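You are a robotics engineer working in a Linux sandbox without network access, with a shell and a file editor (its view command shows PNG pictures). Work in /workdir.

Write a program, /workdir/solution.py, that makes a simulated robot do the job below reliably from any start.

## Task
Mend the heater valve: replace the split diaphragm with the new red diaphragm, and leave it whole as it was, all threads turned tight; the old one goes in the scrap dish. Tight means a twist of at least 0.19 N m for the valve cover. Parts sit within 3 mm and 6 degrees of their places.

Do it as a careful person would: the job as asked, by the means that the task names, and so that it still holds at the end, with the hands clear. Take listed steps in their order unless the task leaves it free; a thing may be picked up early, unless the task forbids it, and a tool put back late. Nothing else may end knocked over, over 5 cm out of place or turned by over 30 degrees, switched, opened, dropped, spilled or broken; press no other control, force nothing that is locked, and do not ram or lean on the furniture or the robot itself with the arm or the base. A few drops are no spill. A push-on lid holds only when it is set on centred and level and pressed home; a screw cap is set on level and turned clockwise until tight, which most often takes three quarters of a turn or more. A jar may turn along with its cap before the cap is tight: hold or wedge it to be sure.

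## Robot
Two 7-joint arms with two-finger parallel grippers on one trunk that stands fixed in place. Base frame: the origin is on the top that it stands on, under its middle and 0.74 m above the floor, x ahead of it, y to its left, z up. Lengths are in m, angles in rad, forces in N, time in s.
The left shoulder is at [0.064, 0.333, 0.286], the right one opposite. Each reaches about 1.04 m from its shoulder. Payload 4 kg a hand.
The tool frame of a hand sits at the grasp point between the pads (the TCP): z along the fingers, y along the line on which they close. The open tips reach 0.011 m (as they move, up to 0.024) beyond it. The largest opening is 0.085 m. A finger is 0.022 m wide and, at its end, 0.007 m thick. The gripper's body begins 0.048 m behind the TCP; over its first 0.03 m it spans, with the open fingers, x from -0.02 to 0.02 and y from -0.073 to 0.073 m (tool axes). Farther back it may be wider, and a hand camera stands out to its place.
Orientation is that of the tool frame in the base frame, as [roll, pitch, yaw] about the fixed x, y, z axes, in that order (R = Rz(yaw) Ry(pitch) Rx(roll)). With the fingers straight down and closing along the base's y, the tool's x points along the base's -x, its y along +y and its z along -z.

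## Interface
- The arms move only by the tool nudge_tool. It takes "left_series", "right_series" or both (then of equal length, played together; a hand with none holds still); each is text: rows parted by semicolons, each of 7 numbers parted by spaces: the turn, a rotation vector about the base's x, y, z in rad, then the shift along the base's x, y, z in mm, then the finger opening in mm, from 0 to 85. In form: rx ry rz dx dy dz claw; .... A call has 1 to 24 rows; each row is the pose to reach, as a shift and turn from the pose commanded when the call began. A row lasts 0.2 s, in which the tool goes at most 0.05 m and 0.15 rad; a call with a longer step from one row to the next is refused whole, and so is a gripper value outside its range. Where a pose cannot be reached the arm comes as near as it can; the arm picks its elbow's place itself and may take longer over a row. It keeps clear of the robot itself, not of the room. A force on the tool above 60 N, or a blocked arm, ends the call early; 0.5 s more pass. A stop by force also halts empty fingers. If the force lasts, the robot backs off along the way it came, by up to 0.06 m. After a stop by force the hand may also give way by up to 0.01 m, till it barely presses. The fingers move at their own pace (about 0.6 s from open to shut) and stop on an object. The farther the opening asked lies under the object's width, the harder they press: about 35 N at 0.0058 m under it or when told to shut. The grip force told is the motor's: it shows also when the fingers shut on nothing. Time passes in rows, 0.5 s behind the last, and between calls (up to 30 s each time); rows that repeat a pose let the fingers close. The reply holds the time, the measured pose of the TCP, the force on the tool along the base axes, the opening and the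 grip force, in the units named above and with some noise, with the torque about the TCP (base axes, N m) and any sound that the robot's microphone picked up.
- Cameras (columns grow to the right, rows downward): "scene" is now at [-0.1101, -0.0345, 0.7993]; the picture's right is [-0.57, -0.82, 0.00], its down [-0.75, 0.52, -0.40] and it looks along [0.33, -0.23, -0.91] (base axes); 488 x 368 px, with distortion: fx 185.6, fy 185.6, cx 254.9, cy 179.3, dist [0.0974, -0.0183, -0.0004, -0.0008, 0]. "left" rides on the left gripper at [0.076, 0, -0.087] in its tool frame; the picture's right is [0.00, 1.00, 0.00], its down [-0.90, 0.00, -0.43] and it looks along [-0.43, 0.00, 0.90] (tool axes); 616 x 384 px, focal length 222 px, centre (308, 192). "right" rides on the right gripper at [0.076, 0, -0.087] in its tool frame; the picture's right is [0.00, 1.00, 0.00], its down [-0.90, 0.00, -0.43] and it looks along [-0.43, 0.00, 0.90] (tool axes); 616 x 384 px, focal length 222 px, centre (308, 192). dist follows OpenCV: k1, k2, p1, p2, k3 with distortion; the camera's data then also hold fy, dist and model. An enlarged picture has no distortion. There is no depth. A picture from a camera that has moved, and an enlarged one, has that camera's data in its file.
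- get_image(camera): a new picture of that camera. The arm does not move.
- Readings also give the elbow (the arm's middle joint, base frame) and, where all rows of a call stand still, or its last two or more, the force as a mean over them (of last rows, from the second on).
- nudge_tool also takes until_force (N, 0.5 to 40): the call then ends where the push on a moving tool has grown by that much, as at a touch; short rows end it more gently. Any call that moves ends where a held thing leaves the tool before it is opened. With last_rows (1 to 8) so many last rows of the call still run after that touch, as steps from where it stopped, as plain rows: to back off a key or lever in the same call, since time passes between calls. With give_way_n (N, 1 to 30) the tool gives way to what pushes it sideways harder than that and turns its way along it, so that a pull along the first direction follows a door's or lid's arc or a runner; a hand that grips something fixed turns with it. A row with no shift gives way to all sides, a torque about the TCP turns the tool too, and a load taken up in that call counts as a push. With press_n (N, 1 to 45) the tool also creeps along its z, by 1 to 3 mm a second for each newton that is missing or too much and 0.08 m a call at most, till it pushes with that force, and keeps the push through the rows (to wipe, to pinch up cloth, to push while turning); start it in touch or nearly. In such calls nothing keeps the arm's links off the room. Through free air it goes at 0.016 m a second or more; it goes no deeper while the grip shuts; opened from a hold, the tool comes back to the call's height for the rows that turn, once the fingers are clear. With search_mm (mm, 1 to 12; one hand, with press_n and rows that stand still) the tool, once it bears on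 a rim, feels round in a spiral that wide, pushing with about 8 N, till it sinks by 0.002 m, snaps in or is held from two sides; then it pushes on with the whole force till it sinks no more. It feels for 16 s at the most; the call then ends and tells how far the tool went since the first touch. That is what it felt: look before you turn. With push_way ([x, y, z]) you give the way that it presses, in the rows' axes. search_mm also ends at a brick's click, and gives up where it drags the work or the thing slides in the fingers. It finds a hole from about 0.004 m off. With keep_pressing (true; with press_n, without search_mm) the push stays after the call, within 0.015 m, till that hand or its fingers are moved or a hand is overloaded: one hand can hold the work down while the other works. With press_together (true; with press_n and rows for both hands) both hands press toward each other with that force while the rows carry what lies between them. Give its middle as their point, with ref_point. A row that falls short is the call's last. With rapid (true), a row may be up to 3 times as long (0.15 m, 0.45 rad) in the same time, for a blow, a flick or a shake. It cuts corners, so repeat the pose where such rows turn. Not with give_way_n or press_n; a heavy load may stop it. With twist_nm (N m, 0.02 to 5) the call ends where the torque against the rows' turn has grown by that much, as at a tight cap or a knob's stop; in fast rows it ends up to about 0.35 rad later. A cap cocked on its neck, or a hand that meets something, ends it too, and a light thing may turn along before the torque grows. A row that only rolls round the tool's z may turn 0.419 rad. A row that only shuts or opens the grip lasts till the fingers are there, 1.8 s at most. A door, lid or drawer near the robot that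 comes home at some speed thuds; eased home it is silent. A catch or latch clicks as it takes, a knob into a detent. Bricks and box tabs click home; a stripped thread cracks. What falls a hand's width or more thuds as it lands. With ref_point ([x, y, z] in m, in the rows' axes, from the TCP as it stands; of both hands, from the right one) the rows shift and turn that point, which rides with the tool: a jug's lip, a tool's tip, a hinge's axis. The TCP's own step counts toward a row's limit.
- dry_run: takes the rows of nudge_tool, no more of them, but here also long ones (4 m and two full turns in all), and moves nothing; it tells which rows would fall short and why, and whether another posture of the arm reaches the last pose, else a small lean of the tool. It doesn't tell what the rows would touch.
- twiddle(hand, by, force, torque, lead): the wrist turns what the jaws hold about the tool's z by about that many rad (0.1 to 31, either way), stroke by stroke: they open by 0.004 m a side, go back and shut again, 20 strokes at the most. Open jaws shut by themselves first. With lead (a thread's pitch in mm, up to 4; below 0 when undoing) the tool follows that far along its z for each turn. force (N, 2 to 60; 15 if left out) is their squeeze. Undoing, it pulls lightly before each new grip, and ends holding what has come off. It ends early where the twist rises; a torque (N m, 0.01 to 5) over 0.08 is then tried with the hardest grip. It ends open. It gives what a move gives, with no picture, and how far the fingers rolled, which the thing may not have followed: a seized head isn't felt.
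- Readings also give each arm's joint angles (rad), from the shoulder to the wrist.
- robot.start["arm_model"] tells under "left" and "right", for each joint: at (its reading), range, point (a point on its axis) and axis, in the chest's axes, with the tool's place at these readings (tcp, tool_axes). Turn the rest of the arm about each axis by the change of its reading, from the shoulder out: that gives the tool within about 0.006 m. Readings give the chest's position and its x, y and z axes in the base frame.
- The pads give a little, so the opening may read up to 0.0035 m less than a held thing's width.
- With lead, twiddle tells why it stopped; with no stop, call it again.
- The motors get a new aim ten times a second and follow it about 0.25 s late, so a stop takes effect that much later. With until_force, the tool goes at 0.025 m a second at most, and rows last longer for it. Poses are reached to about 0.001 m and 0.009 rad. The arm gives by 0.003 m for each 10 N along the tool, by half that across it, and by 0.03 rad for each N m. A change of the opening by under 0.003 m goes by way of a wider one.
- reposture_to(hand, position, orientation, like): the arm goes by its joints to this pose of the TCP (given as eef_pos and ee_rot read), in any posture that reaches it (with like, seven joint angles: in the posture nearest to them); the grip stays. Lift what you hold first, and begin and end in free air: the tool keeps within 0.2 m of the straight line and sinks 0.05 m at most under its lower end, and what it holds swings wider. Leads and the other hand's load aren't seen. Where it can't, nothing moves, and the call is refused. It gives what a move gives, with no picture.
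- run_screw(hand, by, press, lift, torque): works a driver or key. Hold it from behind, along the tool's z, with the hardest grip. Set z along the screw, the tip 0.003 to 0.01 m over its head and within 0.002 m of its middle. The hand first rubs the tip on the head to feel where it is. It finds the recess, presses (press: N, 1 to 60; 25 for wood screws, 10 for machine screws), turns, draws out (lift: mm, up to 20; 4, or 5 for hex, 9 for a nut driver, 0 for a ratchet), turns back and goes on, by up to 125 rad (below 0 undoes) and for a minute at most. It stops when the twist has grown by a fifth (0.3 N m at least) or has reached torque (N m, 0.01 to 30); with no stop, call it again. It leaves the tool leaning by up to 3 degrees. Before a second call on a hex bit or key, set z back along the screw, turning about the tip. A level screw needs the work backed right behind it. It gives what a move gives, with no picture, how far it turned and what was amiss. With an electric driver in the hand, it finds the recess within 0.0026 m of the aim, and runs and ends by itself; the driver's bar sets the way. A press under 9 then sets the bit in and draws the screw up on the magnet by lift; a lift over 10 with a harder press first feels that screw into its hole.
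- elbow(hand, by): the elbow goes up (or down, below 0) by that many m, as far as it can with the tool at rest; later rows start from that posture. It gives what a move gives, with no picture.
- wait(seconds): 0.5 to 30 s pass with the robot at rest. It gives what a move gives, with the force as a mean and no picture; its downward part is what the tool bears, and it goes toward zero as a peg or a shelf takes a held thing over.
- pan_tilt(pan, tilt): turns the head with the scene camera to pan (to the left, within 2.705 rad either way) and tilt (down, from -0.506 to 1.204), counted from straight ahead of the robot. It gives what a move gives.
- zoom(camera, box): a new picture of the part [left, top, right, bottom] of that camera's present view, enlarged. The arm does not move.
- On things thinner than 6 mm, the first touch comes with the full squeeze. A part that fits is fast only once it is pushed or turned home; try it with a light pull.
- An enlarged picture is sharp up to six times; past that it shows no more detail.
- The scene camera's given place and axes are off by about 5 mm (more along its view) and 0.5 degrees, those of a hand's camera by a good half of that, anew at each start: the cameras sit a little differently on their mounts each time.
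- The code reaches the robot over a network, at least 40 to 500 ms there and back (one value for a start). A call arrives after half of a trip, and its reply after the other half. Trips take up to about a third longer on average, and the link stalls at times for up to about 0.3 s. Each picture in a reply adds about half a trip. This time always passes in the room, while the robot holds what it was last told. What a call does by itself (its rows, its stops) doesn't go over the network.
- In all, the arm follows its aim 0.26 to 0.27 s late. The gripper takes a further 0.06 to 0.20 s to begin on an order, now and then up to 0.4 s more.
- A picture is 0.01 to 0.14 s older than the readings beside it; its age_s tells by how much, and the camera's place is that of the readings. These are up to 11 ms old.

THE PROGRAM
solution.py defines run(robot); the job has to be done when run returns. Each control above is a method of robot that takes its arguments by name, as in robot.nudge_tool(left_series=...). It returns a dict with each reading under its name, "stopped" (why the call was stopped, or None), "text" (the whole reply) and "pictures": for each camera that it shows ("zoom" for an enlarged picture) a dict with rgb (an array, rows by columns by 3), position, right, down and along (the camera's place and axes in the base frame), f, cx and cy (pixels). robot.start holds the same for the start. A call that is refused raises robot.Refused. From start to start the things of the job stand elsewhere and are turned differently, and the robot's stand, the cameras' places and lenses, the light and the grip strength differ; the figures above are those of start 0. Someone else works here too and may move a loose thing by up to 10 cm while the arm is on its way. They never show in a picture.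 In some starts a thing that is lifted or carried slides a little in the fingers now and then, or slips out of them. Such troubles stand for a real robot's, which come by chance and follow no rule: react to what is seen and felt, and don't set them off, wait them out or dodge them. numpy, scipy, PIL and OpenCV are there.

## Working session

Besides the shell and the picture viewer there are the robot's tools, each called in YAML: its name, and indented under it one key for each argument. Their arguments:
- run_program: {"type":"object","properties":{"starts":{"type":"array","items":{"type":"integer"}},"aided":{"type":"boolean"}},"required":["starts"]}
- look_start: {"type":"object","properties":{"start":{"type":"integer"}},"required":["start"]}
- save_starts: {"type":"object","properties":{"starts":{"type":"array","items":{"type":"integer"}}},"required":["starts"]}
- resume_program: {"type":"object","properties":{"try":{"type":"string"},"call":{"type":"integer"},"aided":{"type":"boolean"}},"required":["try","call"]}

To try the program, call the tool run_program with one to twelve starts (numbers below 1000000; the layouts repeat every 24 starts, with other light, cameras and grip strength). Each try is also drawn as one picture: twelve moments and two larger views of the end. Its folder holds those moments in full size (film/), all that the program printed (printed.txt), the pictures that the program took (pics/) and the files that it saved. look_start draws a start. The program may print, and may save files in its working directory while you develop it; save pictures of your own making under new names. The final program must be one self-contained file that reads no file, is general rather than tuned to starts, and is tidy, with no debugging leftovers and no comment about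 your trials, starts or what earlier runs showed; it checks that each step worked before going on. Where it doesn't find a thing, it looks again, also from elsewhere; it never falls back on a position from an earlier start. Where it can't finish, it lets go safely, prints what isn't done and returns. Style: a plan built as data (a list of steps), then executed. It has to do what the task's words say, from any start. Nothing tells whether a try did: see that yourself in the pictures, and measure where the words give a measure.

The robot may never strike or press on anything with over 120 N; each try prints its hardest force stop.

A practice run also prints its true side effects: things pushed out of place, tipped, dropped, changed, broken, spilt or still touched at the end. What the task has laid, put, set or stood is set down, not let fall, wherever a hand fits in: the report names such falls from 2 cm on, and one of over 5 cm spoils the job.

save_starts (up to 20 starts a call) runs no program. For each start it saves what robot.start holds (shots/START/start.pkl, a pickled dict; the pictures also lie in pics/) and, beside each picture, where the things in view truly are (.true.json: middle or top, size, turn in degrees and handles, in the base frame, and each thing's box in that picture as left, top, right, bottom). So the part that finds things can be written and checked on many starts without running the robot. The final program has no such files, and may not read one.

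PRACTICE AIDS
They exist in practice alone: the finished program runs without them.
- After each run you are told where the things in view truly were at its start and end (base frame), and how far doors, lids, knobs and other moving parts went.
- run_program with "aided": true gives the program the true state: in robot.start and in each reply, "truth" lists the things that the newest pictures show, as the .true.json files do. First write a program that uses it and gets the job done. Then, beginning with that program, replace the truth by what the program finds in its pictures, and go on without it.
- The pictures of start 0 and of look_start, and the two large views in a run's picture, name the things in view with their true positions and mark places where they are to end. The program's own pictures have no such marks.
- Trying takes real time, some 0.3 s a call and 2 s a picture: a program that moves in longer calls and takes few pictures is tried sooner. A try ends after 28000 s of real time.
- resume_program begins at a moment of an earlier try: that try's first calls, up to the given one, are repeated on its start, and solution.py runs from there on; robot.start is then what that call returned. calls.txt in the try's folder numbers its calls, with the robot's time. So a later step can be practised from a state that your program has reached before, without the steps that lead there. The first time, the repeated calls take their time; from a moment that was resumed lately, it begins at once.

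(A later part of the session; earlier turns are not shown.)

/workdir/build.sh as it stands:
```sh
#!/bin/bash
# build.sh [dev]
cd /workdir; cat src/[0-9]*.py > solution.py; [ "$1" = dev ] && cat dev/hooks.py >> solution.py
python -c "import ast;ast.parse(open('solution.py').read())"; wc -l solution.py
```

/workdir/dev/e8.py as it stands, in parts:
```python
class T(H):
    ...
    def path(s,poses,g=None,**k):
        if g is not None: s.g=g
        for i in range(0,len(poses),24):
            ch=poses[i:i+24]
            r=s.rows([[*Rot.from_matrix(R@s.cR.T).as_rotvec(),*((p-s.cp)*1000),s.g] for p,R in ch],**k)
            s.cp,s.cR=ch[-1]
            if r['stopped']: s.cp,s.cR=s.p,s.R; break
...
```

run_program:
  starts: [312,313,314,315,316,317,318,319,320,321,322,323]
  aided: false

```text
start 312: the program ran to its end; ended at 624 s after 260 calls; force stops 0; side effects: none; picture: runs/038_start312/film.png
truly, at the start (base frame, m): heater valve middle [0.231, -0.298, 0.028], turned 57.0 degrees; red diaphragm middle [0.108, -0.552, 0.017], turned 81.0 degrees; push pin middle [0.231, -0.298, 0.081], turned 57.0 degrees; valve cover middle [0.231, -0.298, 0.072], turned 57.0 degrees; scrap top [0.125, -0.09, 0.004], turned 90.0 degrees; scrap dish middle [0.125, -0.09, 0.01], turned 90.0 degrees; repair mat middle [0.11, -0.534, 0.004], turned 103.0 degrees
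truly, at the end (base frame, m): heater valve middle [0.232, -0.299, 0.028], turned 56.0 degrees; red diaphragm middle [0.232, -0.298, 0.059], turned 177.0 degrees; push pin middle [0.232, -0.298, 0.081], turned 62.0 degrees; valve cover middle [0.232, -0.299, 0.072], turned 95.0 degrees; split diaphragm middle [0.127, -0.089, 0.013], turned 58.0 degrees; scrap top [0.125, -0.09, 0.004], turned 90.0 degrees; scrap dish middle [0.125, -0.09, 0.01], turned 90.0 degrees; heater valve leaflet middle [-0.117, -0.359, 0.133], turned 91.0 degrees
The valve is mended.

start 313: the program ran to its end; ended at 589 s after 252 calls; force stops 0; side effects: none; picture: runs/038_start313/film.png
truly, at the start (base frame, m): heater valve middle [0.354, -0.272, 0.028], turned -43.0 degrees; red diaphragm middle [0.159, -0.088, 0.017], turned -103.0 degrees; push pin middle [0.354, -0.272, 0.081], turned -43.0 degrees; valve cover middle [0.354, -0.272, 0.072], turned -43.0 degrees; scrap top [0.412, -0.454, 0.004], turned -37.0 degrees; heater valve leaflet middle [0.487, -0.122, 0.133], turned -47.0 degrees; scrap dish middle [0.412, -0.454, 0.01], turned -37.0 degrees
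truly, at the end (base frame, m): heater valve middle [0.354, -0.271, 0.028], turned -43.0 degrees; red diaphragm middle [0.353, -0.271, 0.059], turned -163.0 degrees; push pin middle [0.354, -0.271, 0.081], turned -50.0 degrees; valve cover middle [0.354, -0.271, 0.072], turned 8.0 degrees; split diaphragm middle [0.411, -0.454, 0.013], turned -72.0 degrees; scrap top [0.412, -0.454, 0.004], turned -37.0 degrees; scrap dish middle [0.412, -0.454, 0.01], turned -37.0 degrees; heater valve leaflet middle [0.487, -0.122, 0.133], turned -47.0 degrees
The valve is mended.

start 314: the program ran to its end; ended at 539 s after 271 calls; force stops 0; side effects: none; picture: runs/038_start314/film.png
truly, at the start (base frame, m): heater valve middle [0.263, -0.206, 0.028], turned -38.0 degrees; red diaphragm middle [0.077, -0.153, 0.017], turned -125.0 degrees; valve cover middle [0.263, -0.206, 0.072], turned -38.0 degrees; scrap top [0.462, -0.15, 0.004], turned -3.0 degrees; heater valve leaflet middle [0.338, 0.103, 0.133], turned -7.0 degrees; scrap dish middle [0.462, -0.15, 0.01], turned -3.0 degrees
truly, at the end (base frame, m): heater valve middle [0.263, -0.206, 0.028], turned -38.0 degrees; red diaphragm middle [0.263, -0.206, 0.059], turned -167.0 degrees; push pin middle [0.263, -0.206, 0.081], turned -31.0 degrees; valve cover middle [0.263, -0.206, 0.072], turned 8.0 degrees; split diaphragm middle [0.463, -0.151, 0.013], turned -57.0 degrees; scrap top [0.462, -0.15, 0.004], turned -3.0 degrees; scrap dish middle [0.462, -0.15, 0.01], turned -3.0 degrees; heater valve leaflet middle [0.338, 0.103, 0.133], turned -7.0 degrees
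fit the red diaphragm: the red diaphragm slipped out of the fingers
The valve is mended.

start 315: the program ran to its end; ended at 514 s after 263 calls; force stops 0; side effects: none; picture: runs/038_start315/film.png
truly, at the start (base frame, m): heater valve middle [0.459, -0.014, 0.028], turned 96.0 degrees; red diaphragm middle [0.45, -0.198, 0.017], turned -121.0 degrees; push pin middle [0.459, -0.014, 0.081], turned 96.0 degrees; valve cover middle [0.459, -0.014, 0.072], turned 96.0 degrees; scrap top [0.438, 0.169, 0.004], turned 85.0 degrees; scrap dish middle [0.438, 0.169, 0.01], turned 85.0 degrees; repair mat middle [0.404, -0.237, 0.004], turned 87.0 degrees; heater valve leaflet middle [0.179, -0.01, 0.133], turned 92.0 degrees
truly, at the end (base frame, m): heater valve middle [0.461, -0.014, 0.028], turned 96.0 degrees; red diaphragm middle [0.461, -0.015, 0.059], turned -107.0 degrees; push pin middle [0.461, -0.015, 0.081], turned 85.0 degrees; valve cover middle [0.461, -0.014, 0.072], turned 152.0 degrees; split diaphragm middle [0.441, 0.169, 0.013], turned 119.0 degrees; scrap top [0.438, 0.169, 0.004], turned 85.0 degrees; scrap dish middle [0.438, 0.169, 0.01], turned 85.0 degrees; heater valve leaflet middle [0.179, -0.01, 0.133], turned 92.0 degrees
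The valve is mended.

start 316: the program ran to its end; ended at 614 s after 266 calls; force stops 0; side effects: none; picture: runs/038_start316/film.png
truly, at the start (base frame, m): heater valve middle [0.183, 0.26, 0.028], turned -172.0 degrees; red diaphragm middle [0.277, 0.514, 0.017], turned -70.0 degrees; valve cover middle [0.183, 0.26, 0.072], turned -172.0 degrees; scrap top [0.066, 0.116, 0.004], turned -135.0 degrees; heater valve leaflet middle [0.323, 0.08, 0.133], turned -133.0 degrees; repair mat middle [0.3, 0.501, 0.004], turned -104.0 degrees; scrap dish middle [0.066, 0.116, 0.01], turned -135.0 degrees
truly, at the end (base frame, m): heater valve middle [0.184, 0.26, 0.028], turned -172.0 degrees; valve cover middle [0.184, 0.26, 0.072], turned -124.0 degrees; split diaphragm middle [0.067, 0.117, 0.013], turned -173.0 degrees; scrap top [0.066, 0.116, 0.004], turned -135.0 degrees; scrap dish middle [0.066, 0.116, 0.01], turned -135.0 degrees; heater valve leaflet middle [0.323, 0.08, 0.133], turned -133.0 degrees
The valve is mended.

start 317: the program ran to its end; ended at 539 s after 260 calls; force stops 0; side effects: none; picture: runs/038_start317/film.png
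truly, at the start (base frame, m): heater valve middle [0.298, 0.168, 0.028], turned 154.0 degrees; red diaphragm middle [0.467, 0.214, 0.017], turned -131.0 degrees; push pin middle [0.298, 0.168, 0.081], turned 154.0 degrees; valve cover middle [0.298, 0.168, 0.072], turned 154.0 degrees; scrap top [0.13, 0.159, 0.004], turned 170.0 degrees; heater valve leaflet middle [0.364, -0.104, 0.133], turned 161.0 degrees; repair mat middle [0.548, 0.234, 0.004], turned 177.0 degrees; scrap dish middle [0.13, 0.159, 0.01], turned 170.0 degrees
truly, at the end (base frame, m): heater valve middle [0.297, 0.169, 0.028], turned 154.0 degrees; push pin middle [0.296, 0.169, 0.081], turned 150.0 degrees; valve cover middle [0.297, 0.169, 0.072], turned -146.0 degrees; split diaphragm middle [0.129, 0.157, 0.013], turned 131.0 degrees; scrap top [0.13, 0.159, 0.004], turned 170.0 degrees; scrap dish middle [0.13, 0.159, 0.01], turned 170.0 degrees; heater valve leaflet middle [0.364, -0.104, 0.133], turned 161.0 degrees
The valve is mended.

start 318: the program ran to its end; ended at 567 s after 252 calls; force stops 0; side effects: none; picture: runs/038_start318/film.png
truly, at the start (base frame, m): heater valve middle [0.268, 0.286, 0.028], turned -134.0 degrees; red diaphragm middle [0.192, 0.424, 0.017], turned -80.0 degrees; push pin middle [0.268, 0.286, 0.081], turned -134.0 degrees; valve cover middle [0.268, 0.286, 0.072], turned -134.0 degrees; scrap top [0.203, 0.078, 0.004], turned -84.0 degrees; heater valve leaflet middle [0.455, 0.28, 0.133], turned -90.0 degrees; scrap dish middle [0.203, 0.078, 0.01], turned -84.0 degrees; repair mat middle [0.202, 0.511, 0.004], turned -82.0 degrees
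truly, at the end (base frame, m): heater valve middle [0.266, 0.287, 0.028], turned -132.0 degrees; valve cover middle [0.266, 0.287, 0.072], turned -82.0 degrees; split diaphragm middle [0.205, 0.078, 0.013], turned -176.0 degrees; scrap top [0.203, 0.078, 0.004], turned -84.0 degrees; scrap dish middle [0.203, 0.078, 0.01], turned -84.0 degrees; heater valve leaflet middle [0.455, 0.28, 0.133], turned -90.0 degrees
The valve is mended.

start 319: the program ran to its end; ended at 553 s after 266 calls; force stops 0; side effects: none; picture: runs/038_start319/film.png
truly, at the start (base frame, m): heater valve middle [0.338, -0.289, 0.028], turned -31.0 degrees; red diaphragm middle [0.251, -0.198, 0.015], turned 76.0 degrees; push pin middle [0.338, -0.289, 0.081], turned -31.0 degrees; valve cover middle [0.338, -0.289, 0.072], turned -31.0 degrees; scrap top [0.408, -0.471, 0.004], turned -42.0 degrees; heater valve leaflet middle [0.423, -0.078, 0.133], turned -51.0 degrees; scrap dish middle [0.408, -0.471, 0.01], turned -42.0 degrees
truly, at the end (base frame, m): heater valve middle [0.339, -0.289, 0.028], turned -30.0 degrees; red diaphragm middle [0.339, -0.289, 0.059], turned 55.0 degrees; valve cover middle [0.339, -0.289, 0.072], turned 30.0 degrees; split diaphragm middle [0.406, -0.473, 0.013], turned -54.0 degrees; scrap top [0.409, -0.471, 0.004], turned -42.0 degrees; scrap dish middle [0.409, -0.471, 0.01], turned -42.0 degrees; heater valve leaflet middle [0.423, -0.078, 0.133], turned -51.0 degrees
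The valve is mended.

start 320: the program ran to its end; ended at 538 s after 264 calls; force stops 0; side effects: none; picture: runs/038_start320/film.png
truly, at the start (base frame, m): heater valve middle [0.279, 0.282, 0.028], turned -90.0 degrees; red diaphragm middle [0.165, 0.333, 0.009], turned 32.0 degrees; push pin middle [0.279, 0.282, 0.081], turned -90.0 degrees; valve cover middle [0.279, 0.282, 0.072], turned -90.0 degrees; scrap top [0.125, 0.087, 0.004], turned -87.0 degrees; heater valve leaflet middle [0.446, 0.206, 0.133], turned -91.0 degrees; scrap dish middle [0.125, 0.087, 0.01], turned -87.0 degrees; repair mat middle [0.188, 0.507, 0.004], turned -99.0 degrees
truly, at the end (base frame, m): heater valve middle [0.281, 0.285, 0.028], turned -82.0 degrees; valve cover middle [0.281, 0.285, 0.072], turned -44.0 degrees; split diaphragm middle [0.128, 0.083, 0.013], turned 179.0 degrees; scrap top [0.125, 0.087, 0.004], turned -87.0 degrees; scrap dish middle [0.125, 0.087, 0.01], turned -87.0 degrees; heater valve leaflet middle [0.446, 0.206, 0.133], turned -91.0 degrees
The valve is mended.

start 321: the program ran to its end; ended at 550 s after 261 calls; force stops 0; side effects: none; picture: runs/038_start321/film.png
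truly, at the start (base frame, m): heater valve middle [0.326, -0.252, 0.028], turned 5.0 degrees; red diaphragm middle [0.153, -0.219, 0.017], turned -8.0 degrees; push pin middle [0.326, -0.252, 0.081], turned 5.0 degrees; valve cover middle [0.326, -0.252, 0.072], turned 5.0 degrees; scrap top [0.414, -0.449, 0.004], turned -45.0 degrees; heater valve leaflet middle [0.479, -0.132, 0.133], turned -46.0 degrees; scrap dish middle [0.414, -0.449, 0.01], turned -45.0 degrees
truly, at the end (base frame, m): heater valve middle [0.326, -0.25, 0.028], turned 5.0 degrees; red diaphragm middle [0.326, -0.25, 0.059], turned -34.0 degrees; push pin middle [0.326, -0.25, 0.081], turned 2.0 degrees; valve cover middle [0.326, -0.25, 0.072], turned 51.0 degrees; split diaphragm middle [0.412, -0.447, 0.013], turned -49.0 degrees; scrap top [0.414, -0.449, 0.004], turned -45.0 degrees; scrap dish middle [0.414, -0.449, 0.01], turned -45.0 degrees; heater valve leaflet middle [0.479, -0.132, 0.133], turned -46.0 degrees
The valve is mended.

start 322: the program ran to its end; ended at 545 s after 257 calls; force stops 0; side effects: none; picture: runs/038_start322/film.png
truly, at the start (base frame, m): heater valve middle [0.286, 0.266, 0.028], turned -173.0 degrees; red diaphragm middle [0.247, 0.064, 0.009], turned -65.0 degrees; push pin middle [0.286, 0.266, 0.081], turned -173.0 degrees; valve cover middle [0.286, 0.266, 0.072], turned -173.0 degrees; scrap top [0.131, 0.139, 0.004], turned 171.0 degrees; heater valve leaflet middle [0.323, -0.098, 0.133], turned 177.0 degrees; repair mat middle [0.575, 0.171, 0.004], turned 151.0 degrees; scrap dish middle [0.131, 0.139, 0.01], turned 171.0 degrees
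truly, at the end (base frame, m): heater valve middle [0.287, 0.265, 0.028], turned -173.0 degrees; valve cover middle [0.287, 0.265, 0.072], turned -137.0 degrees; split diaphragm middle [0.13, 0.139, 0.013], turned 114.0 degrees; scrap top [0.13, 0.139, 0.004], turned 171.0 degrees; scrap dish middle [0.13, 0.139, 0.01], turned 171.0 degrees; heater valve leaflet middle [0.323, -0.098, 0.133], turned 177.0 degrees
The valve is mended.

start 323: the program ran to its end; ended at 592 s after 272 calls; force stops 0; side effects: none; picture: runs/038_start323/film.png
truly, at the start (base frame, m): heater valve middle [0.229, 0.304, 0.028], turned -88.0 degrees; red diaphragm middle [0.235, 0.481, 0.017], turned 39.0 degrees; push pin middle [0.229, 0.304, 0.081], turned -88.0 degrees; valve cover middle [0.229, 0.304, 0.072], turned -88.0 degrees; heater valve leaflet middle [0.431, 0.277, 0.133], turned -84.0 degrees; repair mat middle [0.175, 0.49, 0.004], turned -90.0 degrees; scrap dish middle [0.13, 0.079, 0.01], turned -96.0 degrees
truly, at the end (base frame, m): heater valve middle [0.227, 0.305, 0.028], turned -86.0 degrees; valve cover middle [0.227, 0.305, 0.072], turned -90.0 degrees; split diaphragm middle [0.136, 0.078, 0.013], turned -130.0 degrees; scrap top [0.13, 0.079, 0.004], turned -96.0 degrees; scrap dish middle [0.13, 0.079, 0.01], turned -96.0 degrees; heater valve leaflet middle [0.431, 0.277, 0.133], turned -84.0 degrees
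fit the push pin: the push pin slipped out of the fingers
The valve is mended.
```

run_program:
  starts: [324,325,326,327,328,329,330,331,332,333,334,335]
  aided: false

```text
start 324: the program ran to its end; ended at 645 s after 265 calls; force stops 0; side effects: none; picture: runs/039_start324/film.png
truly, at the start (base frame, m): heater valve middle [0.326, 0.203, 0.028], turned 151.0 degrees; red diaphragm middle [0.509, 0.202, 0.017], turned 7.0 degrees; push pin middle [0.326, 0.203, 0.081], turned 151.0 degrees; valve cover middle [0.326, 0.203, 0.072], turned 151.0 degrees; scrap top [0.13, 0.176, 0.004], turned -164.0 degrees; heater valve leaflet middle [0.357, -0.107, 0.133], turned -169.0 degrees; repair mat middle [0.54, 0.175, 0.004], turned 180.0 degrees; scrap dish middle [0.13, 0.176, 0.01], turned -164.0 degrees
truly, at the end (base frame, m): heater valve middle [0.324, 0.201, 0.028], turned 151.0 degrees; valve cover middle [0.324, 0.201, 0.072], turned -162.0 degrees; split diaphragm middle [0.134, 0.176, 0.013], turned 85.0 degrees; scrap top [0.13, 0.176, 0.004], turned -164.0 degrees; scrap dish middle [0.13, 0.176, 0.01], turned -164.0 degrees; heater valve leaflet middle [0.357, -0.107, 0.133], turned -169.0 degrees; repair mat middle [0.54, 0.175, 0.004], turned 180.0 degrees
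The valve is mended.

start 325: the program ran to its end; ended at 536 s after 261 calls; force stops 0; side effects: none; picture: runs/039_start325/film.png
truly, at the start (base frame, m): heater valve middle [0.355, 0.179, 0.028], turned 172.0 degrees; red diaphragm middle [0.249, 0.075, 0.009], turned 108.0 degrees; push pin middle [0.355, 0.179, 0.081], turned 172.0 degrees; valve cover middle [0.355, 0.179, 0.072], turned 172.0 degrees; scrap top [0.135, 0.167, 0.004], turned -178.0 degrees; heater valve leaflet middle [0.304, -0.107, 0.133], turned -170.0 degrees; repair mat middle [0.585, 0.137, 0.004], turned -178.0 degrees; scrap dish middle [0.135, 0.167, 0.01], turned -178.0 degrees
truly, at the end (base frame, m): heater valve middle [0.353, 0.177, 0.028], turned 171.0 degrees; push pin middle [0.353, 0.177, 0.081], turned 163.0 degrees; valve cover middle [0.353, 0.177, 0.072], turned -135.0 degrees; split diaphragm middle [0.134, 0.166, 0.013], turned 127.0 degrees; scrap top [0.135, 0.167, 0.004], turned -178.0 degrees; scrap dish middle [0.135, 0.167, 0.01], turned -178.0 degrees; heater valve leaflet middle [0.304, -0.107, 0.133], turned -170.0 degrees; repair mat middle [0.585, 0.137, 0.004], turned -178.0 degrees
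The valve is mended.

start 326: the program ran to its end; ended at 549 s after 256 calls; force stops 0; side effects: none; picture: runs/039_start326/film.png
truly, at the start (base frame, m): heater valve middle [0.346, -0.283, 0.028], turned -53.0 degrees; red diaphragm middle [0.252, -0.151, 0.015], turned -122.0 degrees; push pin middle [0.346, -0.283, 0.081], turned -53.0 degrees; valve cover middle [0.346, -0.283, 0.072], turned -53.0 degrees; scrap top [0.398, -0.475, 0.004], turned -71.0 degrees; heater valve leaflet middle [0.435, -0.095, 0.133], turned -45.0 degrees; scrap dish middle [0.398, -0.475, 0.01], turned -71.0 degrees
truly, at the end (base frame, m): heater valve middle [0.345, -0.282, 0.028], turned -53.0 degrees; red diaphragm middle [0.346, -0.282, 0.059], turned -152.0 degrees; push pin middle [0.346, -0.282, 0.081], turned -61.0 degrees; valve cover middle [0.345, -0.282, 0.072], turned 5.0 degrees; split diaphragm middle [0.399, -0.476, 0.013], turned -78.0 degrees; scrap top [0.398, -0.475, 0.004], turned -71.0 degrees; scrap dish middle [0.398, -0.475, 0.01], turned -71.0 degrees; heater valve leaflet middle [0.435, -0.095, 0.133], turned -45.0 degrees
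The valve is mended.

start 327: the program ran to its end; ended at 568 s after 264 calls; force stops 0; side effects: none; picture: runs/039_start327/film.png
truly, at the start (base frame, m): heater valve middle [0.351, -0.23, 0.028], turned -37.0 degrees; red diaphragm middle [0.152, -0.059, 0.017], turned -37.0 degrees; push pin middle [0.351, -0.23, 0.081], turned -37.0 degrees; valve cover middle [0.351, -0.23, 0.072], turned -37.0 degrees; scrap top [0.402, -0.465, 0.004], turned -23.0 degrees; heater valve leaflet middle [0.487, -0.129, 0.133], turned -46.0 degrees; scrap dish middle [0.402, -0.465, 0.01], turned -23.0 degrees; repair mat middle [0.134, -0.133, 0.004], turned -37.0 degrees
truly, at the end (base frame, m): heater valve middle [0.35, -0.231, 0.028], turned -36.0 degrees; red diaphragm middle [0.35, -0.231, 0.059], turned -90.0 degrees; valve cover middle [0.35, -0.231, 0.072], turned 7.0 degrees; split diaphragm middle [0.403, -0.467, 0.013], turned -71.0 degrees; scrap top [0.402, -0.465, 0.004], turned -23.0 degrees; scrap dish middle [0.402, -0.465, 0.01], turned -23.0 degrees; heater valve leaflet middle [0.487, -0.129, 0.133], turned -46.0 degrees
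The valve is mended.

start 328: the program ran to its end; ended at 551 s after 262 calls; force stops 0; side effects: none; picture: runs/039_start328/film.png
truly, at the start (base frame, m): heater valve middle [0.352, -0.248, 0.028], turned -44.0 degrees; red diaphragm middle [0.138, -0.185, 0.017], turned 133.0 degrees; push pin middle [0.352, -0.248, 0.081], turned -44.0 degrees; valve cover middle [0.352, -0.248, 0.072], turned -44.0 degrees; scrap top [0.422, -0.458, 0.004], turned -44.0 degrees; heater valve leaflet middle [0.507, -0.15, 0.133], turned -44.0 degrees; scrap dish middle [0.422, -0.458, 0.01], turned -44.0 degrees
truly, at the end (base frame, m): heater valve middle [0.351, -0.247, 0.028], turned -45.0 degrees; red diaphragm middle [0.351, -0.247, 0.059], turned 88.0 degrees; valve cover middle [0.351, -0.247, 0.072], turned 9.0 degrees; split diaphragm middle [0.424, -0.458, 0.013], turned -59.0 degrees; scrap top [0.422, -0.458, 0.004], turned -44.0 degrees; scrap dish middle [0.422, -0.458, 0.01], turned -44.0 degrees; heater valve leaflet middle [0.507, -0.15, 0.133], turned -44.0 degrees
put the push pin aside: the push pin slipped out of the fingers
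The valve is mended.

start 329: the program ran to its end; ended at 596 s after 263 calls; force stops 0; side effects: none; picture: runs/039_start329/film.png
truly, at the start (base frame, m): heater valve middle [0.314, 0.179, 0.028], turned 156.0 degrees; red diaphragm middle [0.491, 0.057, 0.014], turned -39.0 degrees; push pin middle [0.314, 0.179, 0.081], turned 156.0 degrees; valve cover middle [0.314, 0.179, 0.072], turned 156.0 degrees; scrap top [0.128, 0.139, 0.004], turned 157.0 degrees; heater valve leaflet middle [0.334, -0.104, 0.133], turned 177.0 degrees; repair mat middle [0.58, 0.139, 0.004], turned 160.0 degrees; scrap dish middle [0.128, 0.139, 0.01], turned 157.0 degrees
truly, at the end (base frame, m): heater valve middle [0.313, 0.179, 0.028], turned 155.0 degrees; push pin middle [0.312, 0.18, 0.081], turned 167.0 degrees; valve cover middle [0.313, 0.179, 0.072], turned -145.0 degrees; split diaphragm middle [0.127, 0.138, 0.013], turned 81.0 degrees; scrap top [0.128, 0.139, 0.004], turned 157.0 degrees; scrap dish middle [0.128, 0.139, 0.01], turned 157.0 degrees; heater valve leaflet middle [0.334, -0.104, 0.133], turned 177.0 degrees
The valve is mended.

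start 330: the program ran to its end; ended at 548 s after 272 calls; force stops 0; side effects: none; picture: runs/039_start330/film.png
truly, at the start (base frame, m): heater valve middle [0.176, 0.233, 0.028], turned -91.0 degrees; red diaphragm middle [0.286, 0.293, 0.009], turned -8.0 degrees; valve cover middle [0.176, 0.233, 0.072], turned -91.0 degrees; scrap top [0.149, 0.082, 0.004], turned -85.0 degrees; heater valve leaflet middle [0.449, 0.325, 0.133], turned -95.0 degrees; scrap dish middle [0.149, 0.082, 0.01], turned -85.0 degrees; repair mat middle [0.169, 0.535, 0.004], turned -129.0 degrees
truly, at the end (base frame, m): heater valve middle [0.176, 0.233, 0.028], turned -90.0 degrees; valve cover middle [0.176, 0.233, 0.072], turned -30.0 degrees; split diaphragm middle [0.151, 0.083, 0.013], turned -136.0 degrees; scrap top [0.149, 0.082, 0.004], turned -85.0 degrees; scrap dish middle [0.149, 0.082, 0.01], turned -85.0 degrees; heater valve leaflet middle [0.449, 0.325, 0.133], turned -95.0 degrees
put the cover aside: the arm did not get there (None)
The valve is mended.

start 331: the program ran to its end; ended at 576 s after 282 calls; force stops 0; side effects: none; picture: runs/039_start331/film.png
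truly, at the start (base frame, m): heater valve middle [0.247, -0.363, 0.028], turned -105.0 degrees; red diaphragm middle [0.401, -0.276, 0.009], turned 150.0 degrees; valve cover middle [0.247, -0.363, 0.072], turned -105.0 degrees; scrap top [0.384, -0.491, 0.004], turned -68.0 degrees; scrap dish middle [0.384, -0.491, 0.01], turned -68.0 degrees; heater valve leaflet middle [0.452, -0.087, 0.133], turned -47.0 degrees
truly, at the end (base frame, m): heater valve middle [0.244, -0.36, 0.028], turned -103.0 degrees; push pin middle [0.244, -0.359, 0.081], turned -97.0 degrees; valve cover middle [0.244, -0.36, 0.072], turned -73.0 degrees; split diaphragm middle [0.384, -0.493, 0.013], turned -109.0 degrees; scrap top [0.384, -0.491, 0.004], turned -68.0 degrees; scrap dish middle [0.384, -0.491, 0.01], turned -68.0 degrees; heater valve leaflet middle [0.452, -0.087, 0.133], turned -47.0 degrees
screw the cover tight: the cover does not get tight
The valve is mended.

start 332: the program ran to its end; ended at 570 s after 281 calls; force stops 0; side effects: none; picture: runs/039_start332/film.png
truly, at the start (base frame, m): heater valve middle [0.315, 0.245, 0.028], turned 137.0 degrees; red diaphragm middle [0.267, 0.119, 0.009], turned 108.0 degrees; push pin middle [0.315, 0.245, 0.081], turned 137.0 degrees; valve cover middle [0.315, 0.245, 0.072], turned 137.0 degrees; scrap top [0.134, 0.156, 0.004], turned -178.0 degrees; heater valve leaflet middle [0.366, -0.109, 0.133], turned 178.0 degrees; repair mat middle [0.558, 0.254, 0.004], turned 178.0 degrees; scrap dish middle [0.134, 0.156, 0.01], turned -178.0 degrees
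truly, at the end (base frame, m): heater valve middle [0.312, 0.245, 0.028], turned 137.0 degrees; push pin middle [0.313, 0.245, 0.081], turned 137.0 degrees; valve cover middle [0.312, 0.245, 0.072], turned 178.0 degrees; split diaphragm middle [0.134, 0.155, 0.013], turned 54.0 degrees; scrap top [0.134, 0.156, 0.004], turned -178.0 degrees; scrap dish middle [0.134, 0.156, 0.01], turned -178.0 degrees; heater valve leaflet middle [0.366, -0.109, 0.133], turned 178.0 degrees
set the cover on: the valve cover does not sit right
set the cover on: the valve cover does not come away
The valve is mended.

start 333: the program ran to its end; ended at 519 s after 255 calls; force stops 0; side effects: none; picture: runs/039_start333/film.png
truly, at the start (base frame, m): heater valve middle [0.281, -0.367, 0.028], turned -62.0 degrees; red diaphragm middle [0.161, -0.16, 0.017], turned 56.0 degrees; push pin middle [0.281, -0.367, 0.081], turned -62.0 degrees; valve cover middle [0.281, -0.367, 0.072], turned -62.0 degrees; scrap top [0.411, -0.456, 0.004], turned -52.0 degrees; scrap dish middle [0.411, -0.456, 0.01], turned -52.0 degrees; heater valve leaflet middle [0.478, -0.12, 0.133], turned -34.0 degrees
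truly, at the end (base frame, m): heater valve middle [0.282, -0.366, 0.028], turned -62.0 degrees; red diaphragm middle [0.281, -0.366, 0.059], turned 4.0 degrees; push pin middle [0.281, -0.367, 0.081], turned -69.0 degrees; valve cover middle [0.282, -0.366, 0.072], turned -16.0 degrees; split diaphragm middle [0.412, -0.454, 0.013], turned -69.0 degrees; scrap top [0.411, -0.456, 0.004], turned -52.0 degrees; scrap dish middle [0.411, -0.456, 0.01], turned -52.0 degrees; heater valve leaflet middle [0.478, -0.12, 0.133], turned -34.0 degrees
The valve is mended.

start 334: the program ran to its end; ended at 551 s after 258 calls; force stops 0; side effects: none; picture: runs/039_start334/film.png
truly, at the start (base frame, m): heater valve middle [0.231, 0.26, 0.028], turned -105.0 degrees; red diaphragm middle [0.279, 0.431, 0.014], turned -82.0 degrees; push pin middle [0.231, 0.26, 0.081], turned -105.0 degrees; valve cover middle [0.231, 0.26, 0.072], turned -105.0 degrees; scrap top [0.149, 0.077, 0.004], turned -87.0 degrees; heater valve leaflet middle [0.452, 0.23, 0.133], turned -93.0 degrees; scrap dish middle [0.149, 0.077, 0.01], turned -87.0 degrees; repair mat middle [0.175, 0.49, 0.004], turned -90.0 degrees
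truly, at the end (base frame, m): heater valve middle [0.232, 0.259, 0.028], turned -103.0 degrees; valve cover middle [0.232, 0.259, 0.072], turned -60.0 degrees; split diaphragm middle [0.151, 0.078, 0.013], turned -163.0 degrees; scrap top [0.149, 0.077, 0.004], turned -87.0 degrees; scrap dish middle [0.149, 0.077, 0.01], turned -87.0 degrees; heater valve leaflet middle [0.452, 0.23, 0.133], turned -93.0 degrees
The valve is mended.

start 335: the program ran to its end; ended at 567 s after 270 calls; force stops 0; side effects: none; picture: runs/039_start335/film.png
truly, at the start (base frame, m): heater valve middle [0.319, 0.227, 0.028], turned -169.0 degrees; red diaphragm middle [0.413, 0.109, 0.009], turned 146.0 degrees; push pin middle [0.319, 0.227, 0.081], turned -169.0 degrees; valve cover middle [0.319, 0.227, 0.072], turned -169.0 degrees; scrap top [0.138, 0.199, 0.004], turned 173.0 degrees; heater valve leaflet middle [0.346, -0.095, 0.133], turned 176.0 degrees; repair mat middle [0.556, 0.212, 0.004], turned -161.0 degrees; scrap dish middle [0.138, 0.199, 0.01], turned 173.0 degrees
truly, at the end (base frame, m): heater valve middle [0.319, 0.226, 0.028], turned -168.0 degrees; valve cover middle [0.319, 0.226, 0.072], turned -114.0 degrees; split diaphragm middle [0.137, 0.197, 0.013], turned -146.0 degrees; scrap top [0.138, 0.199, 0.004], turned 173.0 degrees; scrap dish middle [0.138, 0.199, 0.01], turned 173.0 degrees; heater valve leaflet middle [0.346, -0.095, 0.133], turned 176.0 degrees; repair mat middle [0.556, 0.212, 0.004], turned -161.0 degrees
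unscrew the cover: the valve cover does not come away
The valve is mended.
```

```bash
cd /workdir && ls runs/039_start332 runs/039_start332/pics | head -20; tail -22 runs/039_start332/calls.txt | cut -c1-260; python - <<'E'
import glob,os,numpy as np,cv2
from PIL import Image
for pre,out in (('038','/tmp/a.png'),('039','/tmp/b.png')):
    tiles=[]
    for d in sorted(glob.glob(f'runs/{pre}_*')):
        F=sorted([f for f in glob.glob(d+'/pics/*.png') if 'zoom' in f],key=lambda f:int(os.path.basename(f).split('_')[0]))
        ims=[np.array(Image.open(f).convert('RGB')) for f in F]
        def red(im):
            x=im[100:284,200:416].astype(float)+4; return ((x[...,0]>2.2*x[...,1])&(x[...,0]>40)).mean()
        k=max(i for i,im in enumerate(ims) if red(im)>0.12)
        t=np.hstack([cv2.resize(im[:,100:516],(250,231),interpolation=cv2.INTER_AREA) for im in (ims[k],ims[-2])])
        cv2.putText(t,d[-3:],(4,20),0,0.7,(255,255,0),2); tiles.append(t)
    Image.fromarray(np.vstack([np.hstack(tiles[k:k+3]) for k in range(0,12,3)])).save(out)
E
```

```text
runs/039_start332:
calls.txt
film
film.png
pics
printed.txt
solution.py

runs/039_start332/pics:
000_left.json
000_left.png
000_right.json
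000_right.png
000_scene.json
000_scene.png
005_left.json
005_left.png
007_left.json
007_left.png
010_left.json
260 537.9 s nudge_tool
261 542.6 s nudge_tool
262 544.1 s nudge_tool
263 545.5 s nudge_tool
264 547.0 s nudge_tool
265 548.5 s nudge_tool
266 549.9 s nudge_tool
267 551.4 s nudge_tool
268 552.8 s nudge_tool
269 554.3 s nudge_tool
270 555.8 s nudge_tool
271 557.2 s nudge_tool
272 558.7 s nudge_tool
273 560.5 s nudge_tool
274 562.2 s nudge_tool
275 563.2 s nudge_tool
276 563.3 s zoom
277 566.1 s nudge_tool
278 566.2 s get_image
279 567.0 s zoom
280 568.7 s nudge_tool
281 569.5 s nudge_tool
```

View /tmp/a.png

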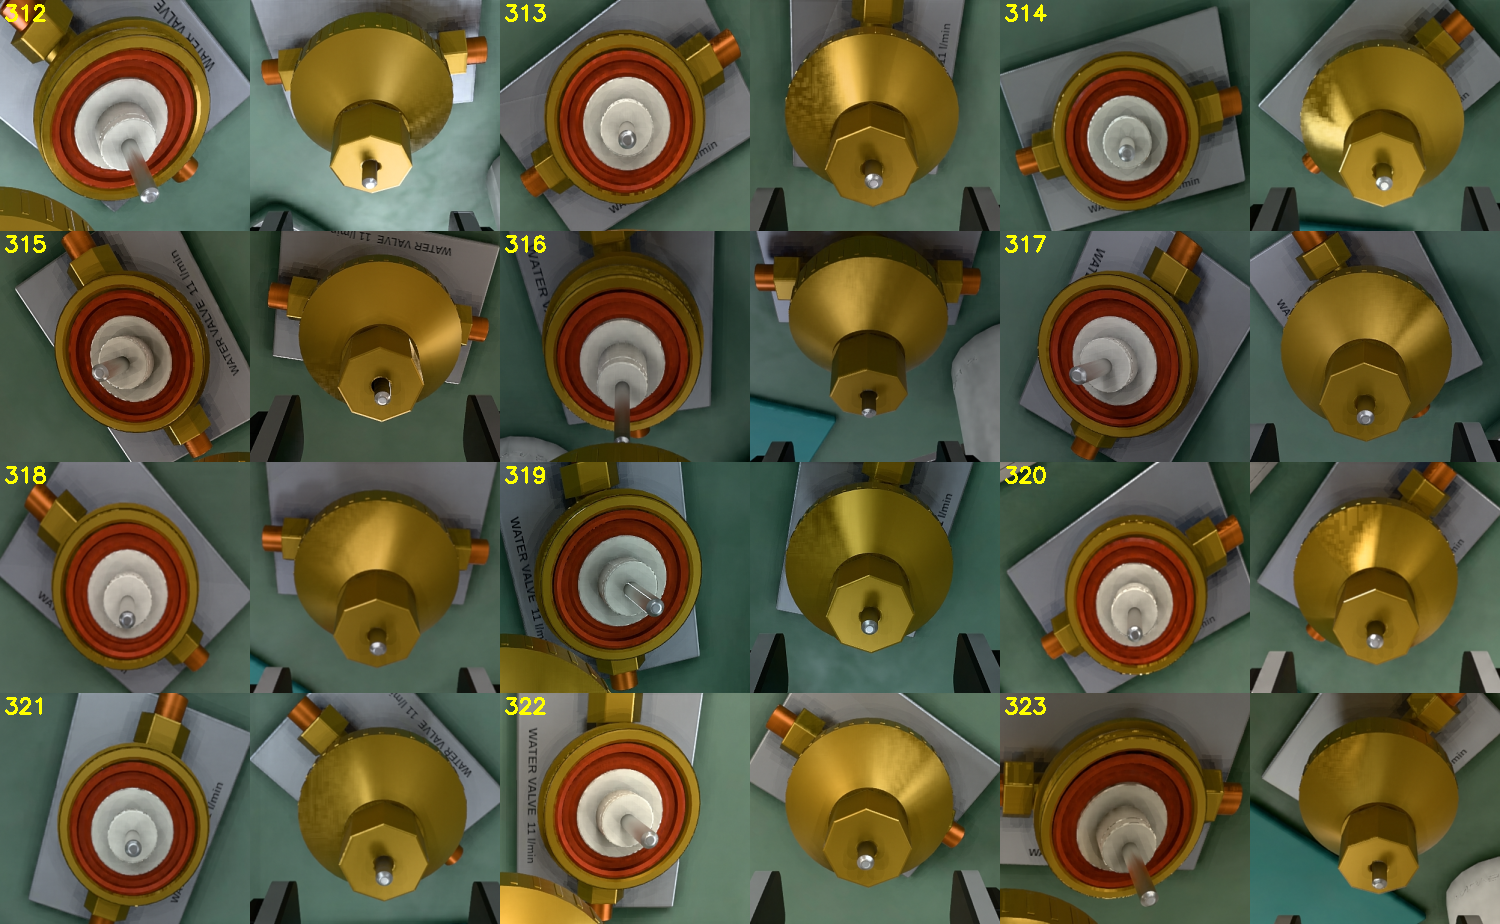

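View /tmp/b.png

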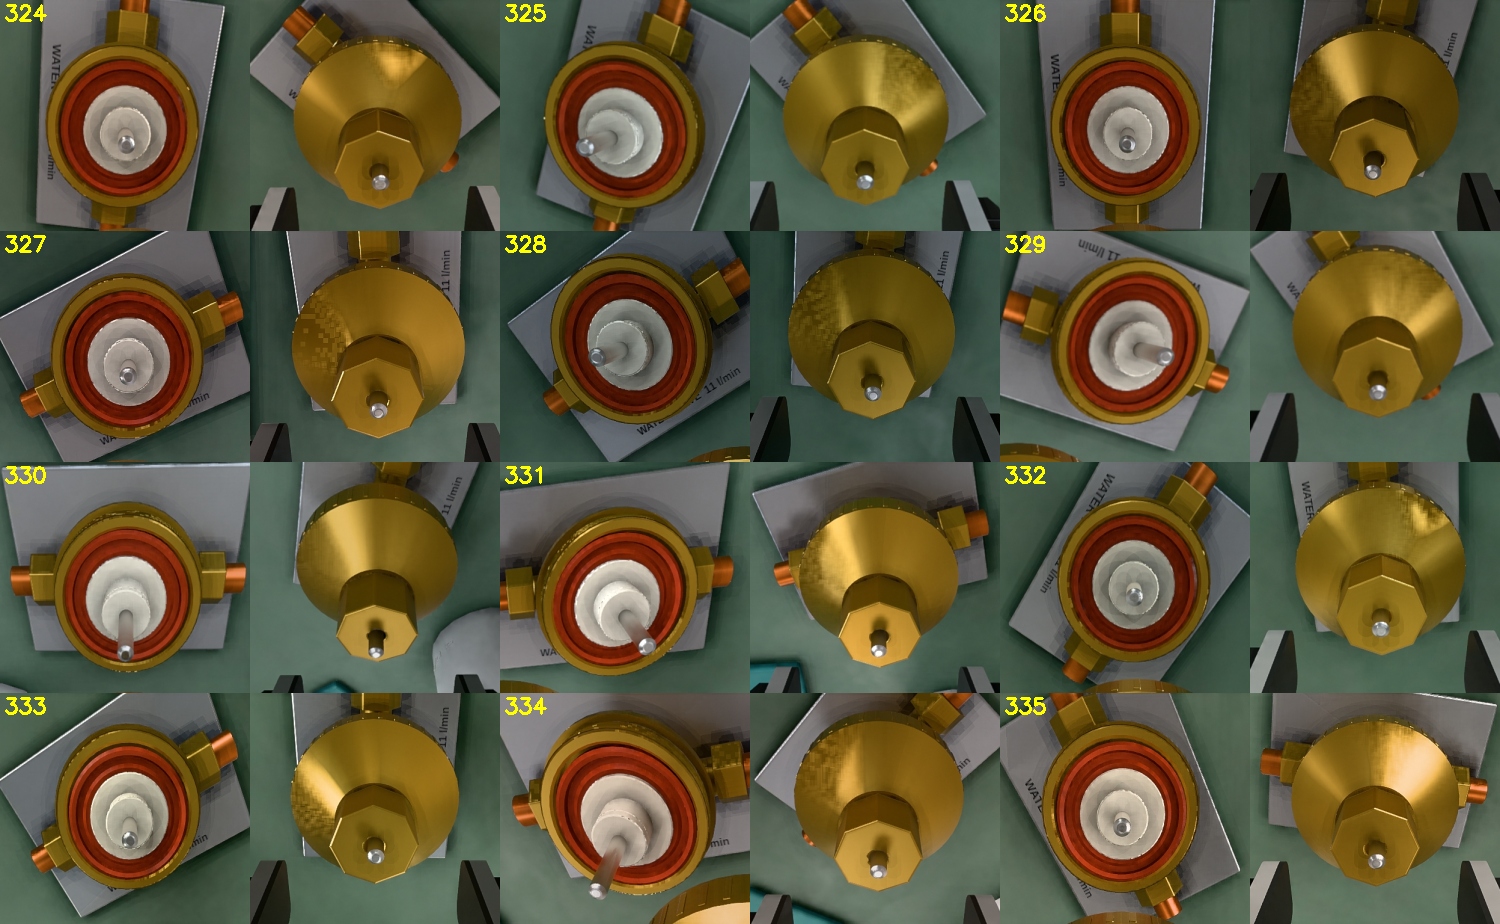

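```bash
cd /workdir && cmp solution.py dev/solution_v38.py && ./build.sh dev
```

```text
1761 solution.py
```

run_program:
  starts: [331,332,335]
  aided: true

```text
start 331: the program ran to its end; ended at 589 s after 280 calls; force stops 0; side effects: none; picture: runs/040_start331/film.png
truly, at the start (base frame, m): heater valve middle [0.247, -0.363, 0.028], turned -105.0 degrees; red diaphragm middle [0.401, -0.276, 0.009], turned 150.0 degrees; valve cover middle [0.247, -0.363, 0.072], turned -105.0 degrees; scrap top [0.384, -0.491, 0.004], turned -68.0 degrees; scrap dish middle [0.384, -0.491, 0.01], turned -68.0 degrees; heater valve leaflet middle [0.452, -0.087, 0.133], turned -47.0 degrees
truly, at the end (base frame, m): heater valve middle [0.244, -0.361, 0.028], turned -126.0 degrees; valve cover middle [0.244, -0.361, 0.072], turned -89.0 degrees; split diaphragm middle [0.385, -0.493, 0.013], turned -110.0 degrees; scrap top [0.384, -0.491, 0.004], turned -68.0 degrees; scrap dish middle [0.384, -0.491, 0.01], turned -68.0 degrees; heater valve leaflet middle [0.452, -0.087, 0.133], turned -47.0 degrees
screw the cover tight: the cover does not get tight
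The valve is mended.

start 332: the program ran to its end; ended at 559 s after 277 calls; force stops 0; side effects: none; picture: runs/040_start332/film.png
truly, at the start (base frame, m): heater valve middle [0.315, 0.245, 0.028], turned 137.0 degrees; red diaphragm middle [0.267, 0.119, 0.009], turned 108.0 degrees; push pin middle [0.315, 0.245, 0.081], turned 137.0 degrees; valve cover middle [0.315, 0.245, 0.072], turned 137.0 degrees; scrap top [0.134, 0.156, 0.004], turned -178.0 degrees; heater valve leaflet middle [0.366, -0.109, 0.133], turned 178.0 degrees; repair mat middle [0.558, 0.254, 0.004], turned 178.0 degrees; scrap dish middle [0.134, 0.156, 0.01], turned -178.0 degrees
truly, at the end (base frame, m): heater valve middle [0.315, 0.246, 0.028], turned 139.0 degrees; valve cover middle [0.315, 0.246, 0.072], turned -180.0 degrees; split diaphragm middle [0.137, 0.157, 0.013], turned 57.0 degrees; scrap top [0.134, 0.156, 0.004], turned -178.0 degrees; scrap dish middle [0.134, 0.156, 0.01], turned -178.0 degrees; heater valve leaflet middle [0.366, -0.109, 0.133], turned 178.0 degrees
set the cover on: the valve cover does not sit right
set the cover on: the valve cover does not come away
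The valve is mended.

start 335: the program ran to its end; ended at 617 s after 297 calls; force stops 0; side effects: none; picture: runs/040_start335/film.png
truly, at the start (base frame, m): heater valve middle [0.319, 0.227, 0.028], turned -169.0 degrees; red diaphragm middle [0.413, 0.109, 0.009], turned 146.0 degrees; push pin middle [0.319, 0.227, 0.081], turned -169.0 degrees; valve cover middle [0.319, 0.227, 0.072], turned -169.0 degrees; scrap top [0.138, 0.199, 0.004], turned 173.0 degrees; heater valve leaflet middle [0.346, -0.095, 0.133], turned 176.0 degrees; repair mat middle [0.556, 0.212, 0.004], turned -161.0 degrees; scrap dish middle [0.138, 0.199, 0.01], turned 173.0 degrees
truly, at the end (base frame, m): heater valve middle [0.317, 0.227, 0.028], turned -169.0 degrees; push pin middle [0.317, 0.228, 0.081], turned -175.0 degrees; valve cover middle [0.317, 0.227, 0.072], turned -132.0 degrees; split diaphragm middle [0.137, 0.198, 0.013], turned 116.0 degrees; scrap top [0.138, 0.199, 0.004], turned 173.0 degrees; scrap dish middle [0.138, 0.199, 0.01], turned 173.0 degrees; heater valve leaflet middle [0.346, -0.095, 0.133], turned 176.0 degrees; repair mat middle [0.556, 0.212, 0.004], turned -161.0 degrees
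fit the red diaphragm: the red diaphragm is not between the fingers
set the cover on: the valve cover does not sit right
set the cover on: the valve cover does not come away
The valve is mended.
```

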